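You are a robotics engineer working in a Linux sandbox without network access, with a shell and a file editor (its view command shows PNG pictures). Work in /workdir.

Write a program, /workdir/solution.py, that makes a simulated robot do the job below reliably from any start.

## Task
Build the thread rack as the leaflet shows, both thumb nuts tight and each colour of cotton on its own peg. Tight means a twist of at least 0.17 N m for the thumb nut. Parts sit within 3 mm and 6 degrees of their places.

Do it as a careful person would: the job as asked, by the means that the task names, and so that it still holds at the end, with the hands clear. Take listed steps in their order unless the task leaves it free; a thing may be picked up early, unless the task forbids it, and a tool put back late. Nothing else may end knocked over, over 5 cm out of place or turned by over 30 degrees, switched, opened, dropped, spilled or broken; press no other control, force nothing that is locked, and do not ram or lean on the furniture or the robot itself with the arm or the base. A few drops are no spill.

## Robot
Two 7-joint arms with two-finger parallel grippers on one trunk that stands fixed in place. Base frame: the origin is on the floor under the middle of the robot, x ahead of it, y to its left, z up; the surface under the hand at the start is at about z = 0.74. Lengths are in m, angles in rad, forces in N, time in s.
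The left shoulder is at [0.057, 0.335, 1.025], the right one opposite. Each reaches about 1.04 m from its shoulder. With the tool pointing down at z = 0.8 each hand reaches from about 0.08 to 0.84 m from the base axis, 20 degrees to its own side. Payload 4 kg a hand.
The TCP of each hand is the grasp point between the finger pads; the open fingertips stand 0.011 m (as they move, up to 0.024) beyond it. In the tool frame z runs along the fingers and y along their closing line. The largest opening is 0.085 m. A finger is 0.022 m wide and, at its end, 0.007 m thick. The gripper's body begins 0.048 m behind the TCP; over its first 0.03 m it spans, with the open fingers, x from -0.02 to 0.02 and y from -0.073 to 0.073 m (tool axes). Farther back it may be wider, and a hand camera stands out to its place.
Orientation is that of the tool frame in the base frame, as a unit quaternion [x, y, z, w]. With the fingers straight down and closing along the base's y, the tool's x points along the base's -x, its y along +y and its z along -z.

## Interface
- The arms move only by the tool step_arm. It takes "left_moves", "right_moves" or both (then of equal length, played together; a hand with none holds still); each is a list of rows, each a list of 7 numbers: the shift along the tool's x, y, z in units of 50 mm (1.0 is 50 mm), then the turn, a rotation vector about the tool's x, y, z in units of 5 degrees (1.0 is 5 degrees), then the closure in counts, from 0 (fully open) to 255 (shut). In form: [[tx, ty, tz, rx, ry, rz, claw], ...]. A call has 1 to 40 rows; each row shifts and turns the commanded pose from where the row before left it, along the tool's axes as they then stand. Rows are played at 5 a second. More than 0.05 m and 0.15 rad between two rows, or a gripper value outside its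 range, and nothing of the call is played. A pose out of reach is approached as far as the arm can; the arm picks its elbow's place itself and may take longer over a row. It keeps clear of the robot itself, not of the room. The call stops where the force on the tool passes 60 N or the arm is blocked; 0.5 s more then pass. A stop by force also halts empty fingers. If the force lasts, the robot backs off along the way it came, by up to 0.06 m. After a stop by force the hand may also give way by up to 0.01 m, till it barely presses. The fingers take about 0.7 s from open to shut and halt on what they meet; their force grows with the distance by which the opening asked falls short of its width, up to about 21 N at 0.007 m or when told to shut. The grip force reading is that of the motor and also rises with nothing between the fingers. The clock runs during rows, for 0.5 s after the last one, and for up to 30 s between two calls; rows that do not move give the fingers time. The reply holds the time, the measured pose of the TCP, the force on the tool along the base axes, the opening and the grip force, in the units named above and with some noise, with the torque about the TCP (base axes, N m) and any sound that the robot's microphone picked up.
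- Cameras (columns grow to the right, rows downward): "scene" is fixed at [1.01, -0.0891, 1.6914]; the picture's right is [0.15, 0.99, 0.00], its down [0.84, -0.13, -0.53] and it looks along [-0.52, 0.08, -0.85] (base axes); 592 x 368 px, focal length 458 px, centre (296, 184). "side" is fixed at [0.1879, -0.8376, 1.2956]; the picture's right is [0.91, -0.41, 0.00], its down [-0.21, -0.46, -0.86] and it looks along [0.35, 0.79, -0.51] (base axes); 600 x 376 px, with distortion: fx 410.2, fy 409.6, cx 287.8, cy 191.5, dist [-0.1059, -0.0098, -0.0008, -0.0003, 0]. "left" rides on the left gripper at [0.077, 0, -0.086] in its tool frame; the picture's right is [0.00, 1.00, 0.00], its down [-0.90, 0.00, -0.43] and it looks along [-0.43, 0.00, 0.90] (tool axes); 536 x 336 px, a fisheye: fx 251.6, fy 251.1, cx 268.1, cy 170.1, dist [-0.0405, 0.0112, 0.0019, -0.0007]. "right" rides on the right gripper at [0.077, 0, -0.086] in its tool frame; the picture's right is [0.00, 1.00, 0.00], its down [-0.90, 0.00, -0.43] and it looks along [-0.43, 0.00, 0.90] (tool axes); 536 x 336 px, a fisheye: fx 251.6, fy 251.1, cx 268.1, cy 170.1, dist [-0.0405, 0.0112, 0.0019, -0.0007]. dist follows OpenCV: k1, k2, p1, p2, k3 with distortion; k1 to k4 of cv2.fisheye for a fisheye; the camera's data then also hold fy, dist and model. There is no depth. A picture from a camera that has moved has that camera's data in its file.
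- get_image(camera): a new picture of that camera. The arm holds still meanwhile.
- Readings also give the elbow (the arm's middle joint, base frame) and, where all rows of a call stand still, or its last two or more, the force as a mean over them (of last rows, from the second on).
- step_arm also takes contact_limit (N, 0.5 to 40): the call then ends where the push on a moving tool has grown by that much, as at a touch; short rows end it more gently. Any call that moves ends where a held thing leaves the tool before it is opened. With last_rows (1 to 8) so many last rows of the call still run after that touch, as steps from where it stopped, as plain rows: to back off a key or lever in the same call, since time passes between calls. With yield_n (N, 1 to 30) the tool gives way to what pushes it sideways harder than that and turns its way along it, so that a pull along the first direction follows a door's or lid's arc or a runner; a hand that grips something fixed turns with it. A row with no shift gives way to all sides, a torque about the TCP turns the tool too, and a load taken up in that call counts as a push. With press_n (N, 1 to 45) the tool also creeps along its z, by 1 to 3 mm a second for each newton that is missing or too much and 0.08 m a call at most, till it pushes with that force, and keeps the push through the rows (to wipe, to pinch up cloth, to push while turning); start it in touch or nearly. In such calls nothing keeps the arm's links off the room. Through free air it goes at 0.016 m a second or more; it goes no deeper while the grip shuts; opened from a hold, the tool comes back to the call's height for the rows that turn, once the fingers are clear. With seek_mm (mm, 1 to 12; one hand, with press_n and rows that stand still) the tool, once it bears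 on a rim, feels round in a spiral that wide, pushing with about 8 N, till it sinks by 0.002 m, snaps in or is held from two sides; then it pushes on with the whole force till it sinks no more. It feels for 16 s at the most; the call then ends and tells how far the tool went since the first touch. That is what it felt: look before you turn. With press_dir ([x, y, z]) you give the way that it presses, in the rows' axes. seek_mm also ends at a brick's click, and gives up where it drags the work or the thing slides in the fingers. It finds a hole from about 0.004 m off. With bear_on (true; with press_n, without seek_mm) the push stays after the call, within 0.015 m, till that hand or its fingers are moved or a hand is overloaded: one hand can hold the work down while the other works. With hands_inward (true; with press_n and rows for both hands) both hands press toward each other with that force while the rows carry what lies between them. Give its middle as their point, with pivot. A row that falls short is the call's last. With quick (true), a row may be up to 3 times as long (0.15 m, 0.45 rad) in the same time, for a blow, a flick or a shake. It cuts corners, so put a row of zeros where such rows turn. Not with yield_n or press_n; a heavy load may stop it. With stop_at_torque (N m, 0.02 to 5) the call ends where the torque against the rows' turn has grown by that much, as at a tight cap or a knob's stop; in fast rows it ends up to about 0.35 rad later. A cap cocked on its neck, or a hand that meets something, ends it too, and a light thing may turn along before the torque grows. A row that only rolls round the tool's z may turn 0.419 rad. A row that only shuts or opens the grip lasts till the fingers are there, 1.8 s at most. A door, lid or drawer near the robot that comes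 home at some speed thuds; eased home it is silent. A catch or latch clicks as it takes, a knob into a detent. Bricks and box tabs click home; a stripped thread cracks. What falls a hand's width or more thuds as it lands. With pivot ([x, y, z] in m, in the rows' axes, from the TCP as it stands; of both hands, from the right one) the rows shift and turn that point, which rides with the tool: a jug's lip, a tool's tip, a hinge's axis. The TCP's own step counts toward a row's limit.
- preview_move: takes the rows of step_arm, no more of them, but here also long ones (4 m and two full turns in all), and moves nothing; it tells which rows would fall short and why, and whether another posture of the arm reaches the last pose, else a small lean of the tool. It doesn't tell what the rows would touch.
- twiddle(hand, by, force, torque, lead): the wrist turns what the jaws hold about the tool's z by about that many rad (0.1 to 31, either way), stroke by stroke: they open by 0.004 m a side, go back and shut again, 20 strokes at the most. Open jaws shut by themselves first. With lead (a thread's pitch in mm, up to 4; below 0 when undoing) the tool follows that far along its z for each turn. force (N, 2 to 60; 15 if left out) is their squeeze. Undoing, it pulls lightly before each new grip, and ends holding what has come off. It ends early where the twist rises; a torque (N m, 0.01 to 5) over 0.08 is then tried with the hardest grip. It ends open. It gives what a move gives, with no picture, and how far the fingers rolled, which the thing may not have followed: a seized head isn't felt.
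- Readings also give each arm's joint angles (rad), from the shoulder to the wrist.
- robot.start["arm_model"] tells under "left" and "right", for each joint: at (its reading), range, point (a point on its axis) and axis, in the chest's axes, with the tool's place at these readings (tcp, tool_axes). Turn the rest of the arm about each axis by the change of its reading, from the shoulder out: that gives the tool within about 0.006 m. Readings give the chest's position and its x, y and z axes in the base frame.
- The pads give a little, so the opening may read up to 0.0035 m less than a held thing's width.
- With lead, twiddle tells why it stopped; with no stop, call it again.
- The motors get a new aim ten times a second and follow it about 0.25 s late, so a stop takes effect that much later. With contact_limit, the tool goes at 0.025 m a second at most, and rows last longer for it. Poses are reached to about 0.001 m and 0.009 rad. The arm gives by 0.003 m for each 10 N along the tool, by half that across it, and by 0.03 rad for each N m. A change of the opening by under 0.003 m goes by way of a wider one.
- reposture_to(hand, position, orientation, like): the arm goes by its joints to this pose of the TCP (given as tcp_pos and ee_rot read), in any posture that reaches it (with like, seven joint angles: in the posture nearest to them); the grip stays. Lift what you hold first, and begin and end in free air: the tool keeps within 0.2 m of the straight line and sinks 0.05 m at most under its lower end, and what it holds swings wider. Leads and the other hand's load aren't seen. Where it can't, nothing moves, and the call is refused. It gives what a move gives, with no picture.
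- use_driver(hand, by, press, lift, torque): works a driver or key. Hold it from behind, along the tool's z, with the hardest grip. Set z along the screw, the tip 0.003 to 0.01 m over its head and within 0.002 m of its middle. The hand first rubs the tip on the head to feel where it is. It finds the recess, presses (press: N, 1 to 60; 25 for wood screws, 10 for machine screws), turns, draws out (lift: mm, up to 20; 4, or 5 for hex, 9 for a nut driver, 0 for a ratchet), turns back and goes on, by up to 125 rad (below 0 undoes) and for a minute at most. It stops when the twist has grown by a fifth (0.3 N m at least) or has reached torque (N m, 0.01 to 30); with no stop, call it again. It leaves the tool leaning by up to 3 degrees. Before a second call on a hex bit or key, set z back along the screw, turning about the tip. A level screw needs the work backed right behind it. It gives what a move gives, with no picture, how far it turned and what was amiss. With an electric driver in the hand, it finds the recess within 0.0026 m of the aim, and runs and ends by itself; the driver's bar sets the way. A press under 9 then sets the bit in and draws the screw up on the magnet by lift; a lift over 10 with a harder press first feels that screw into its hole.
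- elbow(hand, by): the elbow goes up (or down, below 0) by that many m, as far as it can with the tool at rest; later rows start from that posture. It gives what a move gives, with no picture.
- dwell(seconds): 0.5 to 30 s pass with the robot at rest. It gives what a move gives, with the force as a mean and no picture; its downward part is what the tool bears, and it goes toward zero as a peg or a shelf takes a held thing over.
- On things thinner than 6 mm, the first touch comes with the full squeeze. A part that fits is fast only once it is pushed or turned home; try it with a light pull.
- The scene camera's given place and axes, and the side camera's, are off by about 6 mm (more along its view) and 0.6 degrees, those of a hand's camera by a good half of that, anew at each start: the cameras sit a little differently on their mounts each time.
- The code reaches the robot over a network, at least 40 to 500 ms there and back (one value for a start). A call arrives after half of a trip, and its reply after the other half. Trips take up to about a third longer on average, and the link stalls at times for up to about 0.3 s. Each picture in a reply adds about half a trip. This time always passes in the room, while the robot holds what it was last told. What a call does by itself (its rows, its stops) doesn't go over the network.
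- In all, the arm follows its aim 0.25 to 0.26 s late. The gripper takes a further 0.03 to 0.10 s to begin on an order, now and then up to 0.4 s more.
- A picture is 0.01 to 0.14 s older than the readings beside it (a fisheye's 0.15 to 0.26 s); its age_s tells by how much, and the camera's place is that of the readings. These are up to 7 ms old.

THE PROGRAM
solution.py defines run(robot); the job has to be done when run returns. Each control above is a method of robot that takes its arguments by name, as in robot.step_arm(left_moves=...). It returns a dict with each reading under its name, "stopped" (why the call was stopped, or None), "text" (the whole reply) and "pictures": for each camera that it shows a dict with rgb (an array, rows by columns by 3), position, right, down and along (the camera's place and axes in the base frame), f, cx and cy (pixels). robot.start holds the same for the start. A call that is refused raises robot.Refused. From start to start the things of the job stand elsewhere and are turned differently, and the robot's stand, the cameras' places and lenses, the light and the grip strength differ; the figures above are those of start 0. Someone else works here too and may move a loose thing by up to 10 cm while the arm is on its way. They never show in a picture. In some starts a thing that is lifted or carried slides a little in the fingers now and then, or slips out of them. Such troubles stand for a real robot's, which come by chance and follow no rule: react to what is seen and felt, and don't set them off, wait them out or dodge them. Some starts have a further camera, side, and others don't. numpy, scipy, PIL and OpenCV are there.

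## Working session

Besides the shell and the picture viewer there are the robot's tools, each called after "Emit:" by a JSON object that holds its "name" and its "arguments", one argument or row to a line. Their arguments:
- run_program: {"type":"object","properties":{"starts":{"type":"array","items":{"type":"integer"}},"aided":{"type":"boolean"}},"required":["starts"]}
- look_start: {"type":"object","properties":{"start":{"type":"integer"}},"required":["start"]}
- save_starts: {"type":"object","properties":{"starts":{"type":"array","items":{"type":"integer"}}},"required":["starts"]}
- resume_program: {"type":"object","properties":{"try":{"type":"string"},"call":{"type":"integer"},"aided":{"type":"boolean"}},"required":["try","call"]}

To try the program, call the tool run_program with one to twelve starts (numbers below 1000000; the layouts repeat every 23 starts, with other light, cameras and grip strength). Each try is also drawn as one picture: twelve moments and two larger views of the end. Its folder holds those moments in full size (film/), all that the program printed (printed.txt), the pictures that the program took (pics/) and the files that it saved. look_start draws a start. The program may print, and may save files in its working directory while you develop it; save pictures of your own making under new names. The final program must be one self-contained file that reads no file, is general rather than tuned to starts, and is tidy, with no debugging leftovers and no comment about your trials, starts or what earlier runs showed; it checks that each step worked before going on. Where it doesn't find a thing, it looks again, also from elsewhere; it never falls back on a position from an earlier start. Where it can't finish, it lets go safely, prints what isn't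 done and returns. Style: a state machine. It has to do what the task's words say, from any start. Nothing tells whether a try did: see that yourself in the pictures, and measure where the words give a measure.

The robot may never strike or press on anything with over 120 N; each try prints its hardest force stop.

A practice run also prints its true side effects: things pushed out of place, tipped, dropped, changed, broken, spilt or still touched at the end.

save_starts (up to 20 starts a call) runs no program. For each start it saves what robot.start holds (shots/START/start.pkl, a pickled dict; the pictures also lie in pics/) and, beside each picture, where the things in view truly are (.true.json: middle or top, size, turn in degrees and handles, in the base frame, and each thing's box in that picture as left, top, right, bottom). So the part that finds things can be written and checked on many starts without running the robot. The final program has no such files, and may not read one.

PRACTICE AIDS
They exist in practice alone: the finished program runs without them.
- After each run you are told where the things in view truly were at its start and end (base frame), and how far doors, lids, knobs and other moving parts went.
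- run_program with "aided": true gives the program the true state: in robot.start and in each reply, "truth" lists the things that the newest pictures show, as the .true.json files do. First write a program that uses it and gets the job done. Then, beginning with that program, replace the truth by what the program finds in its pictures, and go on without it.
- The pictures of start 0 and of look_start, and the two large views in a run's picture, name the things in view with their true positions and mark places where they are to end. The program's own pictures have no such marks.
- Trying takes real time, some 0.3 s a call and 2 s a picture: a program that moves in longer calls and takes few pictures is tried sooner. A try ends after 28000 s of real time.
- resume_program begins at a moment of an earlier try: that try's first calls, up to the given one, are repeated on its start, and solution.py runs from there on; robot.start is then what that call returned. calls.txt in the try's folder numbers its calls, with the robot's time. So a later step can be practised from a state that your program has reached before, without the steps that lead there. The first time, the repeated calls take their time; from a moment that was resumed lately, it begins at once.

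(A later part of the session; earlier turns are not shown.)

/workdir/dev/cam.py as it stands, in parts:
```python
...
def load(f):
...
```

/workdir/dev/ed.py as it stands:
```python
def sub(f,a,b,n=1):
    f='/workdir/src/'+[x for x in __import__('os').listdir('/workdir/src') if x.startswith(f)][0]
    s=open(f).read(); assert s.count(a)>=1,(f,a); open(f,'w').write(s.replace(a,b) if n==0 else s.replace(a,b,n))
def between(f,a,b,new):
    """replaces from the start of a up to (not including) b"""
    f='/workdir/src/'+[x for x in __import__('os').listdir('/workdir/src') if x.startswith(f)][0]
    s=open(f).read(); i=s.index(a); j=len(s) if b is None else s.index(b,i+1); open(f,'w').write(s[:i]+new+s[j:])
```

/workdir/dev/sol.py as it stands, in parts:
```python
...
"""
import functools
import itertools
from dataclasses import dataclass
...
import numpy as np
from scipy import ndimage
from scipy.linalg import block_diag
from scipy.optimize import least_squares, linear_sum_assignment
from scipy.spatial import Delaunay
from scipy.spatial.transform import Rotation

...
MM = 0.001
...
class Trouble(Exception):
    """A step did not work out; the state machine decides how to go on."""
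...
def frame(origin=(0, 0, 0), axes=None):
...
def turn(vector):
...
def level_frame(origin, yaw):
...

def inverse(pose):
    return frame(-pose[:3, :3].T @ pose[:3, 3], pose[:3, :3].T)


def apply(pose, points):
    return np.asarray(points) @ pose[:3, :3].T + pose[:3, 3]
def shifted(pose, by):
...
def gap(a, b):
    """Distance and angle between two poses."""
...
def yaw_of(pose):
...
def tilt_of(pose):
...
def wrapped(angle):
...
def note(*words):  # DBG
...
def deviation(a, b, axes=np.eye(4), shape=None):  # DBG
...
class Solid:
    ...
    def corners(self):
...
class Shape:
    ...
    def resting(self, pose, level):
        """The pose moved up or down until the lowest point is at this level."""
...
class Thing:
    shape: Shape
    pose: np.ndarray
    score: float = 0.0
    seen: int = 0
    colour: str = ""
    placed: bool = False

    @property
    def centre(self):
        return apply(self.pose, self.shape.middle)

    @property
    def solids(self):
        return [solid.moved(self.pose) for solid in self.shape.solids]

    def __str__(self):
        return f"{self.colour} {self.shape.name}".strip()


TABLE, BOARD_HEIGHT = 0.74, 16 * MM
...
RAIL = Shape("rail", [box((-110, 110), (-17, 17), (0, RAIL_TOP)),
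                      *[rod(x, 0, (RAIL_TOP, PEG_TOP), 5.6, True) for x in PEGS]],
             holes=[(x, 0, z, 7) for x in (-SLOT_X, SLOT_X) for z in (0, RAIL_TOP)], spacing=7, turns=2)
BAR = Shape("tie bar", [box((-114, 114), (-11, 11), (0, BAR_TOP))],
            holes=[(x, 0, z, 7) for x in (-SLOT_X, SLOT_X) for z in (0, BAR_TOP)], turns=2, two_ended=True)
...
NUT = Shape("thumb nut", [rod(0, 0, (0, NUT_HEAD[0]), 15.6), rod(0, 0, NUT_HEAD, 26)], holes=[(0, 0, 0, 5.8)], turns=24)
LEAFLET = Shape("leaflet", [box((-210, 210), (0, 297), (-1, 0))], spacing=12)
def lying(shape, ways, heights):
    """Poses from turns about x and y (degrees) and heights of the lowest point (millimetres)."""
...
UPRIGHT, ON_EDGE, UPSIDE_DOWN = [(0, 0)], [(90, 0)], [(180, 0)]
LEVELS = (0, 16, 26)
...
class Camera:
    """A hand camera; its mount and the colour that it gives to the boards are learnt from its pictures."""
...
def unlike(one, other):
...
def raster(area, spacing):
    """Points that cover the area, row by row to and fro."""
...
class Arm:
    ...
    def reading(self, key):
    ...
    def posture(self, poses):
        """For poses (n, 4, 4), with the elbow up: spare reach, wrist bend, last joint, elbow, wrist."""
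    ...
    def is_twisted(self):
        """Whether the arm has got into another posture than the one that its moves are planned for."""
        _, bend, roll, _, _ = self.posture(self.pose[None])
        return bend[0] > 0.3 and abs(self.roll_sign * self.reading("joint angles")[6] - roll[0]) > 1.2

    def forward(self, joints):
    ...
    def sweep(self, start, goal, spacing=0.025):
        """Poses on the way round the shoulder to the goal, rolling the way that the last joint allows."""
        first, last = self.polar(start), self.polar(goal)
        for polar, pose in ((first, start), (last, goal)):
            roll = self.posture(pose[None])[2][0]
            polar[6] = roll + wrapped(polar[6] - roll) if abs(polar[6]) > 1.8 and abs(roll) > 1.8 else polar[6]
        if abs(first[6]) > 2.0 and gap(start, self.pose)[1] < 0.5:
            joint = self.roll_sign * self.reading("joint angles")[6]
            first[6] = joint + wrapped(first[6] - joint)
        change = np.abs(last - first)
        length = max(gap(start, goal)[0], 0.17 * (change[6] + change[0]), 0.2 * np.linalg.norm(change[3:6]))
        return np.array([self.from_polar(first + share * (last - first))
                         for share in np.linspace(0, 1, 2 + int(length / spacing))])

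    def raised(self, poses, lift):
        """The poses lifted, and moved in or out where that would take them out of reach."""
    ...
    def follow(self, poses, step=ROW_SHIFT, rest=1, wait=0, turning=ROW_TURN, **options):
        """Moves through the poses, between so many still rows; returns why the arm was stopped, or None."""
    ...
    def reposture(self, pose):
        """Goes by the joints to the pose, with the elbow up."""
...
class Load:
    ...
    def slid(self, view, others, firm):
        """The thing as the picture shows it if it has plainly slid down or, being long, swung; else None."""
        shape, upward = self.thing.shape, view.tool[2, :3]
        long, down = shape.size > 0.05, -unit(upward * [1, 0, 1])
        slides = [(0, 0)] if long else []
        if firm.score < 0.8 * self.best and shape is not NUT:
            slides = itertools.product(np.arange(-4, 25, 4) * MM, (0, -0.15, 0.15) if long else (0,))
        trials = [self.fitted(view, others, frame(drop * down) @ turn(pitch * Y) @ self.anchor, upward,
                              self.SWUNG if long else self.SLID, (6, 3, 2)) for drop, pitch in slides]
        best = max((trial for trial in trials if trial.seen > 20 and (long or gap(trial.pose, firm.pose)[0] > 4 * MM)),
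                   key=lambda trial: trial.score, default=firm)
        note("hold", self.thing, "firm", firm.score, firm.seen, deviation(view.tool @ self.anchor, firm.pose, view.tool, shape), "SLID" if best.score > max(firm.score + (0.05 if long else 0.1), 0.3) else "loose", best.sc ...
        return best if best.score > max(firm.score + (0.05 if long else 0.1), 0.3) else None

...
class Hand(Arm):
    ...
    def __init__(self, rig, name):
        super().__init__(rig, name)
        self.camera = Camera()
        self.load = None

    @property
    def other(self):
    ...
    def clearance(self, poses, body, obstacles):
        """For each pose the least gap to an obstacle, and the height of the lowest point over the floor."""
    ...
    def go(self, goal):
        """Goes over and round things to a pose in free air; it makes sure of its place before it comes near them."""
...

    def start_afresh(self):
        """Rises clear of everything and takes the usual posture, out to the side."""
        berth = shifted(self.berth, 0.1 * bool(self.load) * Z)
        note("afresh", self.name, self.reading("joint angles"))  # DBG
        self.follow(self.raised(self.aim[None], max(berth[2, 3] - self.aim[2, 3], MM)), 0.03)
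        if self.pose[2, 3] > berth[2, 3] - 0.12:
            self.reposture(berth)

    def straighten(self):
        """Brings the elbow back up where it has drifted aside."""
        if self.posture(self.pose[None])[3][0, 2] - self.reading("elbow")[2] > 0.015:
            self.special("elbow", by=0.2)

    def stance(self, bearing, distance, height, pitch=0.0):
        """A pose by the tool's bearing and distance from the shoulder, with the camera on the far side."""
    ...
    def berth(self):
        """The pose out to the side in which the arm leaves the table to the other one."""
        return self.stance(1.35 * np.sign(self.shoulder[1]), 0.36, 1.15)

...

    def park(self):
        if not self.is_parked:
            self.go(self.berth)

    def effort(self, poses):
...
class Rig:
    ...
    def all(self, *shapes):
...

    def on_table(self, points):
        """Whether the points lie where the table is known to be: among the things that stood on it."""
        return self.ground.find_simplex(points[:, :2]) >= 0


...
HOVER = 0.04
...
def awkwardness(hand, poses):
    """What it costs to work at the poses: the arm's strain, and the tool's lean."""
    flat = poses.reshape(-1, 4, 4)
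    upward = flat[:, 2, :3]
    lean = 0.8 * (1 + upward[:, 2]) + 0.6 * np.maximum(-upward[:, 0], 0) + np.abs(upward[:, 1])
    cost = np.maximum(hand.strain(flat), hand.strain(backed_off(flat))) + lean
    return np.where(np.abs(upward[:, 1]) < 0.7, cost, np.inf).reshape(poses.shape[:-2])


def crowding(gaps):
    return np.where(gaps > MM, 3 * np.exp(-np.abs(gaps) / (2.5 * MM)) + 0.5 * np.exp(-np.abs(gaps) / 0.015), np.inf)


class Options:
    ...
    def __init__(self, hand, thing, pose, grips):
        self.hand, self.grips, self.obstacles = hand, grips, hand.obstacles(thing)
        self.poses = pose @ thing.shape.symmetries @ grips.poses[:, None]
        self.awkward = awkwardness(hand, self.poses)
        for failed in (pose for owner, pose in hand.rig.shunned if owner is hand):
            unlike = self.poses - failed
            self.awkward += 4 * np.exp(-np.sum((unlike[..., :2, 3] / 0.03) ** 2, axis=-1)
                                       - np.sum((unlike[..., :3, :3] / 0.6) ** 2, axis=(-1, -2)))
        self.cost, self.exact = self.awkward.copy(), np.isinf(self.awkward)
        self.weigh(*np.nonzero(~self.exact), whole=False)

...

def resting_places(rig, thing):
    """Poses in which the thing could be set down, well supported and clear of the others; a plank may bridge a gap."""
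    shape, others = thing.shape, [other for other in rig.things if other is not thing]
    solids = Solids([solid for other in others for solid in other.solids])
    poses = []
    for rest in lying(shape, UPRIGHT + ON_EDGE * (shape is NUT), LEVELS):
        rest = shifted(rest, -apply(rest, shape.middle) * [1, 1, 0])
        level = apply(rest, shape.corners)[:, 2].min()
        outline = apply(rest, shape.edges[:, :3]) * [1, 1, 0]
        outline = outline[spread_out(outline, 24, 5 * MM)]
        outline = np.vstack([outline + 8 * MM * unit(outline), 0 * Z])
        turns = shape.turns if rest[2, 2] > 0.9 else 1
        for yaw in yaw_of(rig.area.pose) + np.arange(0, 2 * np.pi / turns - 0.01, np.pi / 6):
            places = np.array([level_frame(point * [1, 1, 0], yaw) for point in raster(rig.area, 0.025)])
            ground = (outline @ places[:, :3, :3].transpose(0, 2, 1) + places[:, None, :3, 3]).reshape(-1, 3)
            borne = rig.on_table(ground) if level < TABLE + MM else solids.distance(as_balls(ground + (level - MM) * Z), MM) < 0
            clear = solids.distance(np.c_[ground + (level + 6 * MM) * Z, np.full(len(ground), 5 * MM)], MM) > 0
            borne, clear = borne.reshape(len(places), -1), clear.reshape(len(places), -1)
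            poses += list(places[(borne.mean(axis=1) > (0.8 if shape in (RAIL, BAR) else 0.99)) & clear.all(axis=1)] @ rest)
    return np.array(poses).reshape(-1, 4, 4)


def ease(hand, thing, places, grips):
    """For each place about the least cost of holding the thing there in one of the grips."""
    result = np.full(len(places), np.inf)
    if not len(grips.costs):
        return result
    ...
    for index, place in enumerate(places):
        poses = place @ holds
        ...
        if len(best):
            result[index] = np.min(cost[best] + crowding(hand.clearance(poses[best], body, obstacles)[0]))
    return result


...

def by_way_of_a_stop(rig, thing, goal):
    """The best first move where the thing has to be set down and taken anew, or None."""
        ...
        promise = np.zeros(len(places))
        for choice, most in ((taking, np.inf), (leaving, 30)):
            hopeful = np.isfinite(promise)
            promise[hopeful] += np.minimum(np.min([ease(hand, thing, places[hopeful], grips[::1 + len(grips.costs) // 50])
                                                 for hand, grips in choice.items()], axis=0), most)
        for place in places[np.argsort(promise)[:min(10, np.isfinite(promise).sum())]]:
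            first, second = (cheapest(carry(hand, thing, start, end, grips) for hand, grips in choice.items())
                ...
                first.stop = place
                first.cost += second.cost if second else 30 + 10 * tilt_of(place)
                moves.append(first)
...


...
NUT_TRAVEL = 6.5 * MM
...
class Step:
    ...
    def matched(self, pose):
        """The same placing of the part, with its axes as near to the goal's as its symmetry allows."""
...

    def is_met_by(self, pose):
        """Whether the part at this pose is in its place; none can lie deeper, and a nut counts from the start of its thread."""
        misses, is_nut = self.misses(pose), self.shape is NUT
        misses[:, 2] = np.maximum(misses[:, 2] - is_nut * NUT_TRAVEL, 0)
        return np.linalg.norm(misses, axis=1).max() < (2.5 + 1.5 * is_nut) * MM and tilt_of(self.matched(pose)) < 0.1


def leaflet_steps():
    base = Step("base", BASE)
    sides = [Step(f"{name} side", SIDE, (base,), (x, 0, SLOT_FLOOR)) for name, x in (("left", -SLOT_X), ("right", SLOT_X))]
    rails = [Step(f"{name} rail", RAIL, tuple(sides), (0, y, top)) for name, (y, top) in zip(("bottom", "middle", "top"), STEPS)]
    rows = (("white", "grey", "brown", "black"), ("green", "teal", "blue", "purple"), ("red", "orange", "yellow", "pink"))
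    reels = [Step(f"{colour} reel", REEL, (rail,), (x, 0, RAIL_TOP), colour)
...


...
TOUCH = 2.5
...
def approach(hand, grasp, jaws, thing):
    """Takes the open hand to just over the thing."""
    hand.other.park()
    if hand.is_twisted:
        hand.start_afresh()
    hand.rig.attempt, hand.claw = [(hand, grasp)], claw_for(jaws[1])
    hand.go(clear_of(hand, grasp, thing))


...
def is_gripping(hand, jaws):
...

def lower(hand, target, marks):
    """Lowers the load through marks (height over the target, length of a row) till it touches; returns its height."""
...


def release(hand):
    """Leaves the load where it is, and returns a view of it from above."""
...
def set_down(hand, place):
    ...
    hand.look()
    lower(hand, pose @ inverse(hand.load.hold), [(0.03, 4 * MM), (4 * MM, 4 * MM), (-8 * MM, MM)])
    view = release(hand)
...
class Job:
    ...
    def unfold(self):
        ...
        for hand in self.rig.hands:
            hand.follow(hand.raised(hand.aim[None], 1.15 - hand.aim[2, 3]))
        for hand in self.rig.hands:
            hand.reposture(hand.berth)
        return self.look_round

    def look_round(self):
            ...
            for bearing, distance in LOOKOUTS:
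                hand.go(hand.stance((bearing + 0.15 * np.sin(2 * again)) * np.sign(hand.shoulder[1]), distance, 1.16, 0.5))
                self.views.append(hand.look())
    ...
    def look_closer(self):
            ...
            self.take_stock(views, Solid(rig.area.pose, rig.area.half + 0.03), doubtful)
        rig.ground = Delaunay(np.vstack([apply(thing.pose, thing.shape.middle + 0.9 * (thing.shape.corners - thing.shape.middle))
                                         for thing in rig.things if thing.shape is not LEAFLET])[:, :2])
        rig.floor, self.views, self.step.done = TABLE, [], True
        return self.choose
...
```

```bash
cd /workdir; sed -n 60,202p src/30_vision.py
```

```text
        height, width = self.rgb.shape[:2]
        return ((np.linalg.norm(pixels - self.centre, axis=-1) < width / 2 - 4 - margin)
                & (pixels[..., 1] > margin) & (pixels[..., 1] < height - 1 - margin))

    def shows(self, points, hiders=None):
        eye = self.pose[:3, 3]
        local, own_eye = apply(inverse(self.tool), points), self.camera.mount[:3, 3]
        shown = self.frames(self.project(points)) & ~self.fingers.hide(own_eye, local, 1 * MM)
        shown &= ~self.load.hide(own_eye, local, 1.5 * MM)
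        return shown if hiders is None else shown & ~hiders.hide(eye, points)


# ---------------------------------------------------------------- fitting a model to edges

PEAKS = 4


class Trace:
    """The edges that one picture shows near the outline of one thing."""

    def __init__(self, view, thing, hiders, reach):
        self.view, self.thing = view, thing
        pose = view.pose
        eye = pose[:3, 3]
        points, directions = thing.shape.outline(apply(inverse(thing.pose), eye))
        points, directions = apply(thing.pose, points), directions @ thing.pose[:3, :3].T
        sideways = np.cross(unit(points - eye), directions)
        keep = view.shows(points, hiders) & (np.linalg.norm(sideways, axis=1) > 0.3)
        points, directions, sideways = points[keep], directions[keep], unit(sideways[keep])
        self.points, self.count = points, len(points)
        if not self.count:
            return
        self.pixels = view.project(points)
        tangent = unit(view.project(points + 1e-5 * directions) - self.pixels)
        self.normal = tangent[:, ::-1] * [-1, 1]
        rate = np.sum((view.project(points + 1e-5 * sideways) - self.pixels) * self.normal, axis=1) / 1e-5
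        self.pull = rate[:, None] * sideways
        self.find_peaks(tangent, reach)

    def by_thing(self, centre):
        """How far each point moves in the picture as the thing shifts, or turns about the centre."""
        return np.c_[self.pull, np.cross(self.points - centre, self.pull)]

    def by_camera(self):
        pose = self.view.pose
        return -self.by_thing(pose[:3, 3]) @ np.kron(np.eye(2), pose[:3, :3])

    def find_peaks(self, tangent, reach):
        """The strongest steps of colour across each point of the outline, to a part of a pixel."""
        offsets = np.arange(-reach - 2, reach + 2.1, 0.5)
        line = self.pixels[:, None] + offsets[:, None] * self.normal[:, None]
        lanes = [self.view.sample(line + lane * tangent[:, None]).astype(np.float32) for lane in (-1, 0, 1)]
        profile = sum(lanes) / 3
        step = np.linalg.norm(ndimage.gaussian_filter1d(profile, 1.3, axis=1, order=1), axis=2) * 2
        slant = np.linalg.norm(ndimage.gaussian_filter1d(lanes[2] - lanes[0], 1.3, axis=1), axis=2) / 2
        level = ndimage.uniform_filter1d(profile.mean(axis=2), 7, axis=1) + 25
        before, here, after = step[:, 2:-4], step[:, 3:-3], step[:, 4:-2]
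        contrast = np.maximum(here - slant[:, 3:-3], 0) / level[:, 3:-3] * ((here > before) & (here >= after))
        exact = offsets[3:-3] + 0.25 * (before - after) / np.minimum(before - 2 * here + after, -1e-6)
        best = np.argsort(-contrast, axis=1)[:, :PEAKS]
        contrast = np.take_along_axis(contrast, best, axis=1)
        self.offsets = np.clip(np.take_along_axis(exact, best, axis=1), -reach - 2, reach + 2)
        self.strength = contrast ** 2 / (contrast ** 2 + 0.05 ** 2)


def hiders_of(thing, others):
    return Solids([solid for other in others if other is not thing
                   and np.linalg.norm(other.centre - thing.centre) < other.shape.size + thing.shape.size + 0.15
                   for solid in other.solids])


def traces_of(thing, views, others, reach):
    hiders = hiders_of(thing, others)
    traces = [Trace(view, thing, hiders, reach) for view in views]
    return [trace for trace in traces if trace.count >= 5]


def nudge(things, centre, change):
    """Moves things by a small shift and a small turn about the centre."""
    for thing in things:
        thing.pose = frame(centre + change[:3]) @ turn(change[3:]) @ frame(-centre) @ thing.pose


def descend(slopes, traces, prior, so_far, reach):
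    """The change that draws the outlines on to the edges, which are weighed ever more sharply; and its score."""
    offsets, strength = np.vstack([trace.offsets for trace in traces]), np.vstack([trace.strength for trace in traces])
    change = np.zeros(slopes.shape[1])
    for blur in np.geomspace(reach / 2, max(reach / 5, 0.55), 10):
        belief = strength * np.exp(-0.5 * ((offsets - (slopes @ change)[:, None]) / blur) ** 2)
        belief /= (belief.sum(axis=1, keepdims=True) + 0.15) * max(blur, 1.0) ** 2
        change = np.linalg.solve(slopes.T @ (slopes * belief.sum(axis=1, keepdims=True)) + prior,
                                 slopes.T @ np.sum(belief * offsets, axis=1) - prior @ so_far)
    support = strength * np.exp(-0.5 * ((offsets - (slopes @ change)[:, None]) / 0.8) ** 2)
    return change, float(support.max(axis=1).sum() / (len(support) + 10))


def leeway(millimetres, radians, pose=np.eye(4), centre=None):
    """A prior that allows such shifts along, and turns about, the pose's axes; for changes about the centre."""
    lever = np.zeros(3) if centre is None else pose[:3, 3] - centre
    to_own = np.kron(np.eye(2), pose[:3, :3].T) @ np.block([[np.eye(3), np.cross(np.eye(3), lever).T],
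                                                            [np.zeros((3, 3)), np.eye(3)]])
    return to_own.T @ np.diag(1 / np.r_[np.array(millimetres) * MM, radians] ** 2) @ to_own


FREE = leeway((10, 10, 10), (0.3, 0.3, 0.3))
LEVEL = leeway((10, 10, 1e-3), (1e-5, 1e-5, 0.3))


def fit(thing, views, others=(), prior=FREE, reaches=(6, 3, 2), riders=()):
    """Fits the thing's pose, with what rides on it, to the pictures, and scores how well they bear it out."""
    so_far, thing.score, thing.seen = np.zeros(6), 0.0, 0
    for reach in reaches:
        traces = [trace for part in (thing, *riders) for trace in traces_of(part, views, others, reach)]
        if not traces:
            break
        centre = thing.centre
        slopes = np.vstack([trace.by_thing(centre) for trace in traces])
        change, thing.score = descend(slopes, traces, prior, so_far, reach)
        nudge((thing, *riders), centre, change)
        so_far, thing.seen = so_far + change, len(slopes)
    return thing


def adjust(things, views, others=(), reaches=(3, 2, 2)):
    """Fits the things' poses and the cameras' mounts together."""
    cameras = list({id(view.camera): view.camera for view in views}.values())
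    size = 6 * (len(things) + len(cameras))
    prior = block_diag(*[LEVEL if thing.shape in (BASE, BOARD) else FREE for thing in things], *[FREE] * len(cameras))
    for reach in reaches:
        traces = [trace for thing in things for trace in traces_of(thing, views, others, reach)]
        slopes = np.zeros((sum(trace.count for trace in traces), size))
        row = 0
        for trace in traces:
            own, lens = things.index(trace.thing), len(things) + cameras.index(trace.view.camera)
            slopes[row:row + trace.count, 6 * own:6 * own + 6] = trace.by_thing(trace.thing.centre)
            slopes[row:row + trace.count, 6 * lens:6 * lens + 6] = trace.by_camera()
            row += trace.count
        change = descend(slopes, traces, prior, np.zeros(size), reach)[0].reshape(-1, 6)
        for thing, part in zip(things, change):
            nudge([thing], thing.centre, part)
        for camera, part in zip(cameras, change[len(things):]):
            camera.mount = camera.mount @ frame(part[:3]) @ turn(part[3:])
```

```bash
cd /workdir; grep -n -A1 -E "refit right side" runs/020_start33/notes.txt | grep -v "^--" | grep -E "refit right side|astray" | tail -32 | cut -c1-200; grep -n -E "refit left side" runs/020_start33/notes.txt | tail -6 | cut -c1-200
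```

```text
134: 334.7 c210 p86   refit right side 0.62 127 [ 0.2 -0.1  0.  -0.   0.4 -0.2] off [-0.3  0.3  0.  -0.1  0.3  0. ]
139: 338.0 c213 p87   refit right side 0.67 106 [ 0.2 -0.1  0.  -0.   0.3 -0.2] off [-0.2  0.4  0.  -0.1  0.4  0. ]
144: 340.7 c215 p88   refit right side 0.63 96 [ 0.3 -0.2  0.  -0.   0.3 -0.1] off [ 0.   0.3  0.  -0.1  0.3  0. ]
149: 344.5 c218 p89   refit right side 0.62 54 [ 0.3 -0.2  0.   0.   0.3 -0. ] off [ 0.1  0.3  0.  -0.2  0.3  0. ]
165: 361.5 c229 p92   refit right side 0.63 94 [ 0.6 -0.3 -0.  -0.  -0.1 -0.2] off [0.2 0.1 0.  0.3 0.1 0. ]
169: 363.6 c231 p93   refit right side 0.67 174 [ 0.5 -0.4 -0.   0.  -0.  -0.2] off [0.  0.1 0.  0.2 0.1 0. ]
173: 368.7 c234 p94   refit right side 0.68 152 [ 0.5 -0.3  0.   0.  -0.1 -0.1] off [0.2 0.1 0.  0.1 0.1 0. ]
178: 372.1 c237 p95   refit right side 0.66 115 [ 0.5 -0.3  0.   0.  -0.2 -0.1] off [0.2 0.1 0.  0.2 0.1 0. ]
183: 374.8 c239 p96   refit right side 0.65 107 [ 0.4 -0.3  0.   0.  -0.1 -0.1] off [ 0.1  0.2  0.  -0.   0.2  0. ]
188: 378.1 c242 p97   refit right side 0.67 81 [ 0.5 -0.5  0.   0.  -0.3 -0. ] off [ 0.3 -0.   0.  -0.1 -0.   0. ]
203: 392.9 c252 p100   refit right side 0.57 35 [ 0.2 -0.3 -0.   0.  -0.1 -0. ] off [-0.1  0.2  0.  -0.3  0.2  0. ]
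207: 395.0 c254 p101   refit right side 0.62 79 [ 0.2 -0.4 -0.   0.  -0.1  0.1] off [ 0.1  0.1  0.  -0.5  0.1  0. ]
211: 399.9 c257 p102   refit right side 0.67 80 [ 0.3 -0.5 -0.   0.  -0.1  0.1] off [ 0.3 -0.1 -0.  -0.3 -0.1  0. ]
216: 403.3 c260 p103   refit right side 0.68 83 [ 0.3 -0.4 -0.   0.  -0.1  0. ] off [ 0.1  0.  -0.  -0.3  0.   0. ]
221: 406.1 c262 p104   refit right side 0.68 78 [ 0.2 -0.4 -0.   0.  -0.1 -0. ] off [ 0.   0.1  0.  -0.3  0.1  0. ]
226: 409.4 c265 p105   refit right side 0.58 48 [ 0.3 -0.5 -0.   0.  -0.1 -0. ] off [ 0.2 -0.1 -0.  -0.2 -0.1  0. ]
595: 826.8 c536 p201   refit right side 0.63 479 [-1.2 -0.7 -0.   0.  -0.1  0.2] off [-1.1 -0.2  0.  -2.  -0.2  0. ]
596- 826.8 c536 p201   astray 0.64 [-1.3 -0.2  0.  -2.8 -0.2  0.1]
639: 847.0 c546 p204   refit right side 0.43 18 [ 0.1  0.2 -0.  -0.   0.1  0. ] off [-0.9 -0.   0.  -1.9 -0.   0. ]
643: 849.3 c548 p205   refit right side 0.46 34 [ 0.1  0.3 -0.  -0.   0.1  0. ] off [-0.9  0.1  0.  -2.   0.1  0. ]
647: 854.7 c551 p206   refit right side 0.45 30 [ 0.2  0.2 -0.  -0.   0.   0.1] off [-0.8  0.   0.  -2.   0.   0. ]
652: 858.1 c554 p207   refit right side 0.48 31 [ 0.2  0.2 -0.  -0.   0.   0.1] off [-0.8 -0.   0.  -2.  -0.   0. ]
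657: 861.2 c556 p208   refit right side 0.50 44 [ 0.1  0.3 -0.  -0.   0.2  0.1] off [-0.9  0.1  0.  -2.   0.1  0. ]
662: 865.2 c559 p209   refit right side 0.46 33 [-0.   0.2  0.   0.   0.4 -0. ] off [-1.2 -0.   0.  -2.  -0.   0. ]
725:1034.7 c620 p219   refit right side 0.64 102 [-0.9  0.1  0.   0.   0.7 -0.2] off [-2.3 -0.1  0.  -2.7 -0.1  0. ]
728:1036.9 c622 p220   refit right side 0.68 191 [-1.2  0.1  0.   0.   0.9 -0.2] off [-2.6 -0.1  0.  -2.9 -0.1  0. ]
731:1041.8 c625 p221   refit right side 0.63 166 [-1.1  0.1  0.   0.   1.2  0. ] off [-2.2 -0.1  0.  -3.1 -0.1  0. ]
735:1046.9 c628 p222   refit right side 0.59 147 [-0.5 -0.   0.   0.   1.2  0.3] off [-1.2 -0.2  0.  -3.  -0.2  0. ]
740:1052.1 c632 p223   refit right side 0.57 84 [-1.1  0.2  0.   0.   0.9 -0.1] off [-2.4 -0.1  0.  -2.9 -0.1  0. ]
747:1059.8 c635 p224   refit right side 0.57 88 [ 0.1  0.1  0.   0.   0.5 -0. ] off [-1.  -0.1  0.  -1.8 -0.1  0. ]
772:1188.8 c676 p230   refit right side 0.53 411 [-1.3  0.1 -0.   0.   0.4 -0.1] off [-2.5 -0.  -0.  -3.2 -0.1  0. ]
773-1188.8 c676 p230   astray 0.54 [-3.6  0.8 -0.6 -4.   0.7  0.9]
676: 890.3 c569 p212   refit left side 0.45 36 [-0.   0.6  0.  -0.   0.3 -0. ] off [-1.2  0.2 -0.  -1.4  0.2 -0. ]
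679: 892.5 c571 p213   refit left side 0.46 50 [-0.2  0.7 -0.  -0.  -0.2 -0. ] off [-1.4  0.3 -0.  -1.7  0.3 -0. ]
682: 897.5 c574 p214   refit left side 0.43 26 [-0.1  0.8 -0.  -0.  -0.2 -0. ] off [-1.3  0.4 -0.  -1.6  0.4 -0. ]
687: 902.9 c578 p215   refit left side 0.43 19 [-0.   0.8 -0.  -0.  -0.  -0. ] off [-1.2  0.4 -0.  -1.5  0.4 -0. ]
694: 911.2 c581 p216   refit left side 0.55 88 [ 0.1  0.5  0.  -0.  -0.3 -0.1] off [-1.1  0.2 -0.  -1.3  0.1  0. ]
770:1188.8 c676 p230   refit left side 0.59 591 [-0.3  0.5  0.  -0.  -0.1 -0.3] off [-1.8  0.1 -0.  -1.4  0.1 -0. ]
```

```bash
cd /workdir/dev; cat > e24.py <<'E'
from ed import *
# A
sub('00_','from scipy import ndimage\n','from numpy.linalg import inv as inverse\nfrom scipy import ndimage\n')
sub('00_','''def inverse(pose):
    return frame(-pose[:3, :3].T @ pose[:3, 3], pose[:3, :3].T)


''','')
# F
sub('50_','(0.05 if long else 0.1)','(0.08 if long else 0.1)',0)
# C
sub('40_','''        _, bend, roll, _, _ = self.posture(self.pose[None])
        return bend[0] > 0.3 and abs(self.roll_sign * self.reading("joint angles")[6] - roll[0]) > 1.2
''','''        _, bend, roll, _, _ = self.posture(self.pose[None])
        return bend[0] > 0.3 and abs(self.roll - roll[0]) > 1.2
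''')
sub('40_','''    @property
    def force(self):''','''    @property
    def roll(self):
        """The last joint's angle about the tool's z."""
        return self.roll_sign * self.reading("joint angles")[6]

    @property
    def force(self):''')
sub('40_','''            joint = self.roll_sign * self.reading("joint angles")[6]
            first[6] = joint + wrapped(first[6] - joint)
''','''            first[6] = self.roll + wrapped(first[6] - self.roll)
''')
between('50_','    def start_afresh(self):','    def straighten(self):','''    def rise(self, height):
        if self.aim[2, 3] < height - 0.01:
            self.follow(self.raised(self.aim[None], height - self.aim[2, 3]), 0.03)

    def start_afresh(self):
        """Rises clear of everything and takes the usual posture, in the first stance that the joints can swing to."""
        height = self.berth[2, 3] + 0.1 * bool(self.load)
        note("afresh", self.name, self.reading("joint angles"))  # DBG
        self.rise(height)
        if abs(self.roll) > 2.7:
            self.follow([self.aim @ turn(-0.8 * np.sign(self.roll) * Z)])
            self.rise(height)
        for bearing, distance, above, pitch in REFUGES * int(self.pose[2, 3] > height - 0.12):
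            with contextlib.suppress(Trouble):
                self.reposture(self.stance(bearing * self.side, distance, height + above, pitch))
                return

''')
sub('00_','import functools\n','import contextlib\nimport functools\n')
sub('50_','GAZES = ','REFUGES = ((1.35, 0.36, 0, 0), (1.1, 0.75, 0.1, 1.2), (0.5, 0.7, 0.1, 1.1), (0.5, 0.5, 0.05, 0.5), (-0.3, 0.55, 0.05, 0.5))\nGAZES = ')
sub('50_','''        self.camera = Camera()
        self.load = None
''','''        self.camera, self.side, self.load = Camera(), np.sign(self.shoulder[1]), None
''')
sub('50_','1.35 * np.sign(self.shoulder[1])','1.35 * self.side')
sub('80_','* np.sign(hand.shoulder[1])','* hand.side')
sub('50_','''    def park(self):
        if not self.is_parked:
            self.go(self.berth)
''','''    def untwist(self):
        if self.is_twisted:
            self.start_afresh()

    def park(self):
        if not self.is_parked:
            self.untwist()
            self.go(self.berth)

    def get_ready(self):
        """Sends the other hand out of the way, and sees to its own posture."""
        self.other.park()
        self.untwist()
''')
sub('70_','''    hand.other.park()
    if hand.is_twisted:
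        hand.start_afresh()
''','''    hand.get_ready()
''')
sub('80_','''            hand.other.park()
            pose = hand.outlook''','''            hand.get_ready()
            pose = hand.outlook''')
sub('80_','''            hand.follow(hand.raised(hand.aim[None], 1.15 - hand.aim[2, 3]))
        for hand in self.rig.hands:
            hand.reposture(hand.berth)
''','''            hand.rise(hand.berth[2, 3])
        for hand in self.rig.hands:
            hand.start_afresh()
            hand.park()
''')
# shun and G
sub('60_','''    """What it costs to work at the poses: the arm's strain, and the tool's lean."""''','''    """What it costs to work at the poses: the arm's strain, the tool's lean, and likeness to what has failed."""''')
sub('60_','''    return np.where(np.abs(upward[:, 1]) < 0.7, cost, np.inf).reshape(poses.shape[:-2])


def crowding(gaps):
    return np.where(gaps > MM, 3 * np.exp(-np.abs(gaps) / (2.5 * MM)) + 0.5 * np.exp(-np.abs(gaps) / 0.015), np.inf)
''','''    for unlike in (flat - pose for owner, pose in hand.rig.shunned if owner is hand):
        cost += 4 * np.exp(-np.sum((unlike[:, :2, 3] / 0.03) ** 2, axis=1) - np.sum((unlike[:, :3, :3] / 0.6) ** 2, axis=(1, 2)))
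    return np.where(np.abs(upward[:, 1]) < 0.7, cost, np.inf).reshape(poses.shape[:-2])


def crowding(hand, gaps):
    """What it costs to work with these gaps to other things; more after each failure."""
    narrow = 3 * (1 + 2 * len(hand.rig.shunned)) * np.exp(-np.abs(gaps) / (2.5 * MM))
    return np.where(gaps > MM, narrow + 0.5 * np.exp(-np.abs(gaps) / 0.015), np.inf)
''')
between('60_','        for failed in (pose for owner','        self.cost, self.exact =','')
sub('60_','crowding(gaps)','crowding(self.hand, gaps)')
sub('60_','crowding(hand.clearance(','crowding(hand, hand.clearance(')
# B, D
between('60_','def resting_places','def ease(','''class Relief:
    """How high the table and the things on it stand: the least and the most within a finger's breadth of each point."""

    CELL, SPAN = 2 * MM, 0.8

    def __init__(self, rig, things):
        self.corner = rig.area.pose[:2, 3] - self.SPAN
        heights = np.zeros([int(2 * self.SPAN / self.CELL)] * 2, np.float32)
        tops = [(apply(solid.pose, 0 * Z)[2], solid.corners()) for thing in things for solid in thing.solids]
        for top, points in [(TABLE, rig.ground), *sorted(((points[:, 2].max(), points) for _, points in tops), key=lambda pair: pair[0])]:
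            cv2.fillConvexPoly(heights, cv2.convexHull(self.cells(points)), float(top))
        self.least, self.most = ndimage.minimum_filter(heights, 7), ndimage.maximum_filter(heights, 11)

    def cells(self, points):
        return np.clip(np.round((points[..., :2] - self.corner) / self.CELL), 0, 2 * self.SPAN / self.CELL - 1).astype(np.int32)

    def bears(self, footprints, level, share):
        """Which footprints are clear of anything above the level, and rest on it with this share of their points."""
        column, row = np.moveaxis(self.cells(footprints), -1, 0)
        return ((self.most[row, column] < level + 2 * MM).all(axis=1)
                & ((self.least[row, column] > level - 2 * MM).mean(axis=1) >= share))


def resting_places(rig, thing):
    """Poses in which the thing could be set down, upright or as it lies; a plank may bridge a gap."""
    shape, relief = thing.shape, Relief(rig, [other for other in rig.things if other is not thing])
    attitudes = lying(shape, UPRIGHT + ON_EDGE * (shape is NUT), [0])
    if (thing.pose @ shape.symmetries)[:, 2, 2].max() < 0.5:
        attitudes.append(thing.pose)
    poses = []
    for attitude, level in itertools.product(attitudes, TABLE + np.array(LEVELS) * MM):
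        rest = shape.resting(shifted(attitude, -apply(attitude, shape.middle)), level)
        footprint = apply(rest, np.vstack([shape.edges[:, :3], shape.core])) * [1, 1, 0]
        footprint = np.unique(np.round(footprint / (4 * MM)), axis=0) * 4 * MM
        turns = shape.turns if abs(rest[2, 2]) > 0.9 else 1
        for yaw in yaw_of(rig.area.pose) + np.arange(0, 2 * np.pi / turns - 0.01, np.pi / 6):
            places = np.array([level_frame(point * [1, 1, 0], yaw) for point in raster(rig.area, 0.025)])
            footprints = footprint @ places[:, :3, :3].transpose(0, 2, 1) + places[:, None, :3, 3]
            poses += list(places[relief.bears(footprints, level, 0.72 if shape in (RAIL, BAR) else 1)] @ rest)
    return np.array(poses).reshape(-1, 4, 4)


''')
sub('60_','''        tops = [(apply(solid.pose, 0 * Z)[2], solid.corners()) for thing in things for solid in thing.solids]
        for top, points in [(TABLE, rig.ground), *sorted(((points[:, 2].max(), points) for _, points in tops), key=lambda pair: pair[0])]:
            cv2.fillConvexPoly(heights, cv2.convexHull(self.cells(points)), float(top))
''','''        blocks = [solid.corners() for thing in things for solid in thing.solids]
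        for points in [rig.ground, *sorted(blocks, key=lambda points: points[:, 2].max())]:
            cv2.fillConvexPoly(heights, cv2.convexHull(self.cells(points)), float(points[:, 2].max()))
''')
sub('80_','''        rig.ground = Delaunay(np.vstack([apply(thing.pose, thing.shape.middle + 0.9 * (thing.shape.corners - thing.shape.middle))
                                         for thing in rig.things if thing.shape is not LEAFLET])[:, :2])
''','''        rig.ground = np.vstack([apply(thing.pose, thing.shape.middle + 0.9 * (thing.shape.corners - thing.shape.middle))
                                for thing in rig.things if thing.shape is not LEAFLET]) * [1, 1, 0] + TABLE * Z
''')
between('50_','''
    def on_table(self''',None,'')
sub('00_','from scipy.spatial import Delaunay\n','')
sub('60_','''        for choice, most in ((taking, np.inf), (leaving, 30)):
            hopeful = np.isfinite(promise)
            promise[hopeful] += np.minimum(np.min([ease(hand, thing, places[hopeful], grips[::1 + len(grips.costs) // 50])
                                                 for hand, grips in choice.items()], axis=0), most)
''','''        for choice, most in ((taking, promise + np.inf), (leaving, np.array([unfinished(place) for place in places]))):
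            hopeful = np.isfinite(promise)
            promise[hopeful] += np.min([ease(hand, thing, places[hopeful], grips[::1 + len(grips.costs) // 50])
                                        for hand, grips in choice.items()] + [most[hopeful]], axis=0)
''')
sub('60_','30 + 10 * tilt_of(place)','unfinished(place)')
sub('60_','def by_way_of_a_stop','''def unfinished(place):
    """What a stop costs from which the thing cannot go straight to its goal: less the more nearly upright it is."""
    return 30 + 10 * tilt_of(place)


def by_way_of_a_stop''')
between('70_','def lower(hand','def release(','''def lower(hand, target):
    """Lowers the load till it touches; it is lifted again if that is too high, by a margin that grows with each failure."""
    stopped = hand.follow([shifted(target, height * MM * Z) for height in (30, 4, -8)], np.array([4, 4, 1]) * MM,
                          contact_limit=TOUCH)
    note("lower", stopped and stopped[:30], deviation(target, hand.pose), hand.force, hand.reading("torque") * 100)  # DBG
    if not is_gripping(hand, hand.load.jaws):
        raise Trouble(f"the {hand.load.thing} has left the fingers")
    if hand.pose[2, 3] - target[2, 3] > 5 * MM * (1 + len(hand.rig.shunned)):
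        hand.rise(hand.pose[2, 3] + HOVER)
        raise Trouble(f"something is in the way under the {hand.load.thing}")


''')
sub('70_','lower(hand, pose @ inverse(hand.load.hold), [(0.03, 4 * MM), (4 * MM, 4 * MM), (-8 * MM, MM)])','lower(hand, pose @ inverse(hand.load.hold))')
sub('70_','''    stopped = hand.follow([shifted(target, height * MM * Z) for height in (30, 4, -8)], np.array([4, 4, 1]) * MM,
                          contact_limit=TOUCH)
    note("lower", stopped and stopped[:30], ''','''    hand.follow([shifted(target, height * MM * Z) for height in (30, 4, -8)], np.array([4, 4, 1]) * MM, contact_limit=TOUCH)
    note("lower", ''')
# E
between('65_','    def is_met_by','def leaflet_steps','''    def is_met_by(self, pose):
        """Whether the part at this pose is in its place, or a nut on its thread.

        A part that has missed its opening stands high or well aside, so its height is judged most strictly.
        """
        misses = self.misses(pose)
        return (misses[:, 2].max() < 2.5 * MM + (self.shape is NUT) * (NUT_TRAVEL + 1.5 * MM)
                and np.linalg.norm(misses[:, :2], axis=1).max() < 4.5 * MM
                and tilt_of(self.matched(pose)) < (0.25 if self.shape in (RAIL, BAR) else 0.1))


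''')
E
python3 e24.py; cd ..; grep -n "spread_out\|on_table\|\.ground" src/*.py dev/dry.py dev/pl.py dev/b10.py dev/logs.py | head; python3 build.py --log --nosol --cap=2600 --real=5000; python3 dev/lint.py | grep -v "unused local" | head; cat build.py | head -60
```

```text
src/32_search.py:74:        chosen = np.concatenate([np.resize(group[spread_out(points[group] * [1, 1, 0], 36, MM)], 36)
src/32_search.py:92:def spread_out(points, count, spacing):
src/50_motion.py:267:        self.floor, self.area, self.ground = TABLE, None, None
src/60_grasps.py:191:        for points in [rig.ground, *sorted(blocks, key=lambda points: points[:, 2].max())]:
src/80_job.py:108:        rig.ground = np.vstack([apply(thing.pose, thing.shape.middle + 0.9 * (thing.shape.corners - thing.shape.middle))
dev/pl.py:9:    rig.things,rig.area,rig.ground=job.rig.things,job.rig.area,job.rig.ground
dev/pl.py:12:    rig.ground=Delaunay(np.vstack([apply(thing.pose, thing.shape.middle + 0.9 * (thing.shape.corners - thing.shape.middle)) for thing in rig.things if thing.shape is not LEAFLET])[:, :2])
UNDEFINED run RESUME
UNDEFINED run SKIP
UNDEFINED call CAP
UNDEFINED call REAL
unused _run
unused persistent_id
unused persistent_load
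attrs? []
import sys,glob,re,pickle
# build.py [test file] [--log] [--nosol] [--resume=RUN:CALL:STATE] : concatenates src into solution.py
args=[a for a in sys.argv[1:] if not a.startswith('--')]
full=''.join(open(f).read() for f in sorted(glob.glob('/workdir/src/*.py')))
wrap=open('/workdir/dev/logwrap.py').read()
open('/workdir/dev/sol.py','w').write(full+wrap)
src=full if '--log' in sys.argv else ''.join(l for l in full.splitlines(True) if not l.rstrip().endswith('# DBG'))
for a in args: src+='\n'+open(a).read()
opt=dict(a[2:].split('=',1) for a in sys.argv if a.startswith('--') and '=' in a)
if '--log' in sys.argv: src+=wrap+'\nCAP,REAL,SKIP=%s,%s,%r\n'%(opt.get('cap',2600),opt.get('real',4500),[k for k in opt.get('skip','').split(',') if k])+('PATIENCE=%s\n'%opt['patience'] if 'patience' in opt else '')
for a in sys.argv:
    if a.startswith('--resume='):
        run,call,state=a[9:].split(':'); f=open(glob.glob(f'/workdir/runs/{run}*/states.pkl')[0],'rb')
        while True:
            c,s,n,b=pickle.load(f)
            if c==int(call) and s==state: break
        src+=f'\nRESUME={(s,b)!r}\n'
if '--nosol' not in sys.argv: open('/workdir/solution.py','w').write(src.rstrip('\n')+'\n')
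compile(src,'solution.py','exec')
```

```bash
cd /workdir/dev; python3 - <<'E'
from ed import *
sub('50_','''        for bearing, distance, above, pitch in REFUGES * int(self.pose[2, 3] > height - 0.12):
''','''        if self.pose[2, 3] < height - 0.12:
            return
        for bearing, distance, above, pitch in REFUGES:
''')
E
cat logwrap.py logs.py pl.py dry.py | head -190
```

```text
def snapshot(job, state):
    import pickle, io
    class P(pickle.Pickler):
        def persistent_id(self, o):
            if isinstance(o, Shape): return ('shape', o.name)
            if o is job.rig.robot: return ('robot', '')
            if isinstance(o, View): return ('view', '')
    b = io.BytesIO(); reply = job.rig.reply
    job.rig.reply = {k: v for k, v in reply.items() if k not in ('pictures', 'truth')}
    P(b).dump(job); job.rig.reply = reply
    with open('states.pkl', 'ab') as f: pickle.dump((CLOCK[1], state.__name__, job.step and job.step.name, b.getvalue()), f)
    import time
    note('==', state.__name__, job.step and job.step.name, 'cpu %.0f' % time.process_time())
Job.snapshot = snapshot


def restore(blob, robot):
    import pickle, io
    shapes = {s.name: s for s in globals().values() if isinstance(s, Shape)}
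    class U(pickle.Unpickler):
        def persistent_load(self, pid): return shapes[pid[1]] if pid[0] == 'shape' else robot if pid[0] == 'robot' else None
        def find_class(self, module, name):
            return globals()[name] if name in globals() and isinstance(globals()[name], type) and not module.startswith(('numpy', 'scipy')) else super().find_class(module, name)
    job = U(io.BytesIO(blob)).load(); job.views = []; job.rack.views = []
    return job


_run = run
def run(robot):
    import pickle, time, sys, types
    if __name__ not in sys.modules or getattr(sys.modules[__name__], 'Job', None) is not Job:
        m = types.ModuleType(__name__); m.__dict__.update(globals()); sys.modules[__name__] = m
    began = time.time()
    class Cap(BaseException): pass
    class Spy:
        Refused = robot.Refused
        start = robot.start
        def __getattr__(self, name):
            def call(**kw):
                t = time.time(); CLOCK[1] += 1
                if CLOCK[0] > CAP or t - began > REAL: raise Cap()
                try:
                    r = getattr(robot, name)(**kw)
                except robot.Refused as e:
                    pickle.dump((name, kw, {'refused': str(e)}, 0), f); f.flush()
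                    raise
                CLOCK[0] = r.get('time_s', CLOCK[0]); CLOCK[2] += name == 'get_image'
                pickle.dump((name, kw, r, time.time() - t), f); f.flush()
                return r
            return call
    with open('log.pkl', 'wb') as f:
        pickle.dump(('start', {}, robot.start, 0), f)
        try:
            if 'RESUME' in globals():
                job = restore(RESUME[1], Spy()); job.rig.reply = {**job.rig.reply, **robot.start}
                job.run(getattr(job, RESUME[0]))
            else:
                job = Job(Spy()); job.rack.steps = [s for s in job.rack.steps if not any(k in s.name for k in SKIP)]; job.run()
        except Cap:
            print('CAP', CLOCK)
        note('real', time.time() - began, 'began', time.strftime('%H:%M:%S', time.gmtime(began)))
import pickle,glob
def log(run):
    p=glob.glob(f'/workdir/runs/{run}*/log.pkl')[0]; out=[]
    with open(p,'rb') as f:
        while True:
            try: out.append(pickle.load(f))
            except EOFError: return out
def views_of(run,cams=None):
    import sol
    cams=cams or {'left':sol.Camera(),'right':sol.Camera()}; V=[]; last=None
    for name,kw,r,dt in log(run):
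        if name=='get_image':
            h=kw['camera']
            if h in cams: V.append(sol.View(r['pictures'][h],cams[h],last[h+'_opening'])); V[-1].hand=h; V[-1].truth=r.get('truth')
        elif 'time_s' in r: last=r
    return cams,V
def states(run):
    out=[]
    with open(glob.glob(f'/workdir/runs/{run}*/states.pkl')[0],'rb') as f:
        while True:
            try: out.append(pickle.load(f))
            except EOFError: return out
def job_at(run,call,robot=None):
    """the job as it was at the last state change at or before this call"""
    import sol
    return sol.restore([s for s in states(run) if s[0]<=call][-1][3],robot)
def view_at(L,job,call):
    import sol
    n,kw,r,_=L[call]; h=kw['camera']; last=[x[2] for x in L[:call] if h+'_opening' in x[2]][-1]
    return sol.View(r['pictures'][h],[x for x in job.rig.hands if x.name==h][0].camera,last[h+'_opening'])
# offline planning through all steps: pl.py 4 5 (cached layouts) or 017_start3 (survey snapshot of a run)
from q16 import *
from logs import *
sol.note=lambda *a:None
def rig_of(s):
    if s.isdigit(): return setup(int(s))
    n=int(s.split('start')[1])%23; rig=fake_rig(n); job=sol.restore([x for x in states(s) if x[1]=='choose'][0][3],None)
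    for h in rig.hands: h.reposture(h.berth)
    rig.things,rig.area,rig.ground=job.rig.things,job.rig.area,job.rig.ground
    import os,pickle
    if os.path.exists('/workdir/dev/cache/th_%d.pkl'%n): rig.things=[Thing(SHAPES[a],b,colour=c) for a,b,c in pickle.load(open('/workdir/dev/cache/th_%d.pkl'%n,'rb'))]
    rig.ground=Delaunay(np.vstack([apply(thing.pose, thing.shape.middle + 0.9 * (thing.shape.corners - thing.shape.middle)) for thing in rig.things if thing.shape is not LEAFLET])[:, :2])
    for t in rig.things: t.placed=False
    return rig
def plan_all(s,only=None,quiet=5):
    rig=rig_of(s); S=leaflet_steps(); S[0].part=rig.all(BASE)[0]; out=[]; T0=time.time()
    for st in S[1:]:
        things=[t for t in rig.all(st.shape) if not t.placed and t.colour==st.colour]
        for k in range(4 if not only or any(o in st.name for o in only) else 0):
            t0=time.time(); m=plan(rig,things,[o.goal for o in S if (o.shape,o.colour)==(st.shape,st.colour) and not o.part])
            if m is None: out.append(st.name+' NONE'); break
            if m.cost>quiet or m.stop is not None or k: out.append('%s %s %.1f p%.0f j%.0f%s%s'%(st.name.replace(' reel',''),m.hand.name[0],m.cost,np.degrees(np.pi-tilt_of(m.grasp)),m.jaws[1]/MM,' (%.0fs)'%(time.time()-t0) if time.time()-t0>2 else '','' if m.stop is None else ' via%s t%.0f'%(m.stop[:3,3].round(2),np.degrees(tilt_of(m.stop)))))
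            if m.stop is None: m.thing.pose=st.goal; m.thing.placed=True; st.part=m.thing; break
            m.thing.pose=m.stop
        if st.part is None:
            st.part=things[0] if things else Thing(st.shape,st.goal); st.part.pose=st.goal; st.part.placed=True
        if st.shape is NUT:
            k=cheapest(x for h in rig.hands for x in strokes_of(h,st)); out.append('stroke '+('NONE' if k is None else '%s %.0fdeg p%.0f c%.0f'%(k.hand.name[0],np.degrees(np.ptp(k.angles)),np.degrees(np.pi-tilt_of(k.grip)),k.cost)))
    print(s,'%.0fs'%(time.time()-T0),' | '.join(out),flush=True)
if __name__=='__main__':
    only=[a[2:] for a in sys.argv[1:] if a.startswith('--')]
    for s in sys.argv[1:]:
        if not s.startswith('--'): plan_all(s,only)
# dry run of the job with the kinematic stand-in and no vision
from q16 import *
import io,contextlib
def dry(s,verbose=False):
    rig=setup(s); f=rig.robot; job=Job(f); job.rig=rig; job.rack.rig=rig
    job.rack.steps[0].part=rig.all(BASE)[0]; job.rack.steps[0].part.placed=True; job.rack.steps[0].done=True
    pic=f.start['pictures']['left']
    def get_image(camera):
        P=f.P[camera]@MOUNT; f.r['time_s']+=.5
        return {'pictures':{camera:{**pic,'position':P[:3,3],'right':P[:3,0],'down':P[:3,1],'along':P[:3,2]}}}
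    f.get_image=get_image; old=f.step_arm
    def step_arm(**kw):
        if kw.get('stop_at_torque',0)>=.2:
            for k in ('left_moves','right_moves'):
                if k in kw: kw[k]=kw[k][:3]
        r=old(**kw); r['stopped']=None; sol.CLOCK[0]=r['time_s']
        for h in rig.hands:
            w=26*MM if job.step and job.step.part and job.step.shape is NUT else job.move.jaws[0] if job.move and job.move.hand is h else 0
            if h.claw>claw_for(w): r[h.name+'_opening']=w-MM
            r[h.name+'_torque']=[0,0,0.3*(h.claw==255)]
        if 'stop_at_torque' in kw and kw['stop_at_torque']>=.2: r['stopped']='torque'
        if kw.get('contact_limit')==4 and job.step.shape is NUT and job.move.hand.load: r['stopped']='touch'
        return r
    f.step_arm=step_arm
    def nofit(thing,*a,**k): thing.score=.6; return thing
    sol.Fitting.feel_thread=lambda s,o:None; sol.fit=nofit; job.snapshot=lambda st:None
    job.take_stock=lambda *a,**k:None
    job.rack.steps[-1].failures=0
    b=io.StringIO()
    with contextlib.redirect_stdout(sys.stdout if verbose else b): job.run(job.choose)
    print(s,'t',round(f.r['time_s']),'cpu',round(time.process_time()))
    for l in b.getvalue().splitlines():
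        if not re.match(r' *[\d.]+ c\d+ p',l) or ' stroke ' in l or (' plan ' in l and 'stop None' not in l): print('  ',l[:170])
if __name__=='__main__':
    for s in sys.argv[1:]:
        if s!='-v': dry(int(s),'-v' in sys.argv)
```

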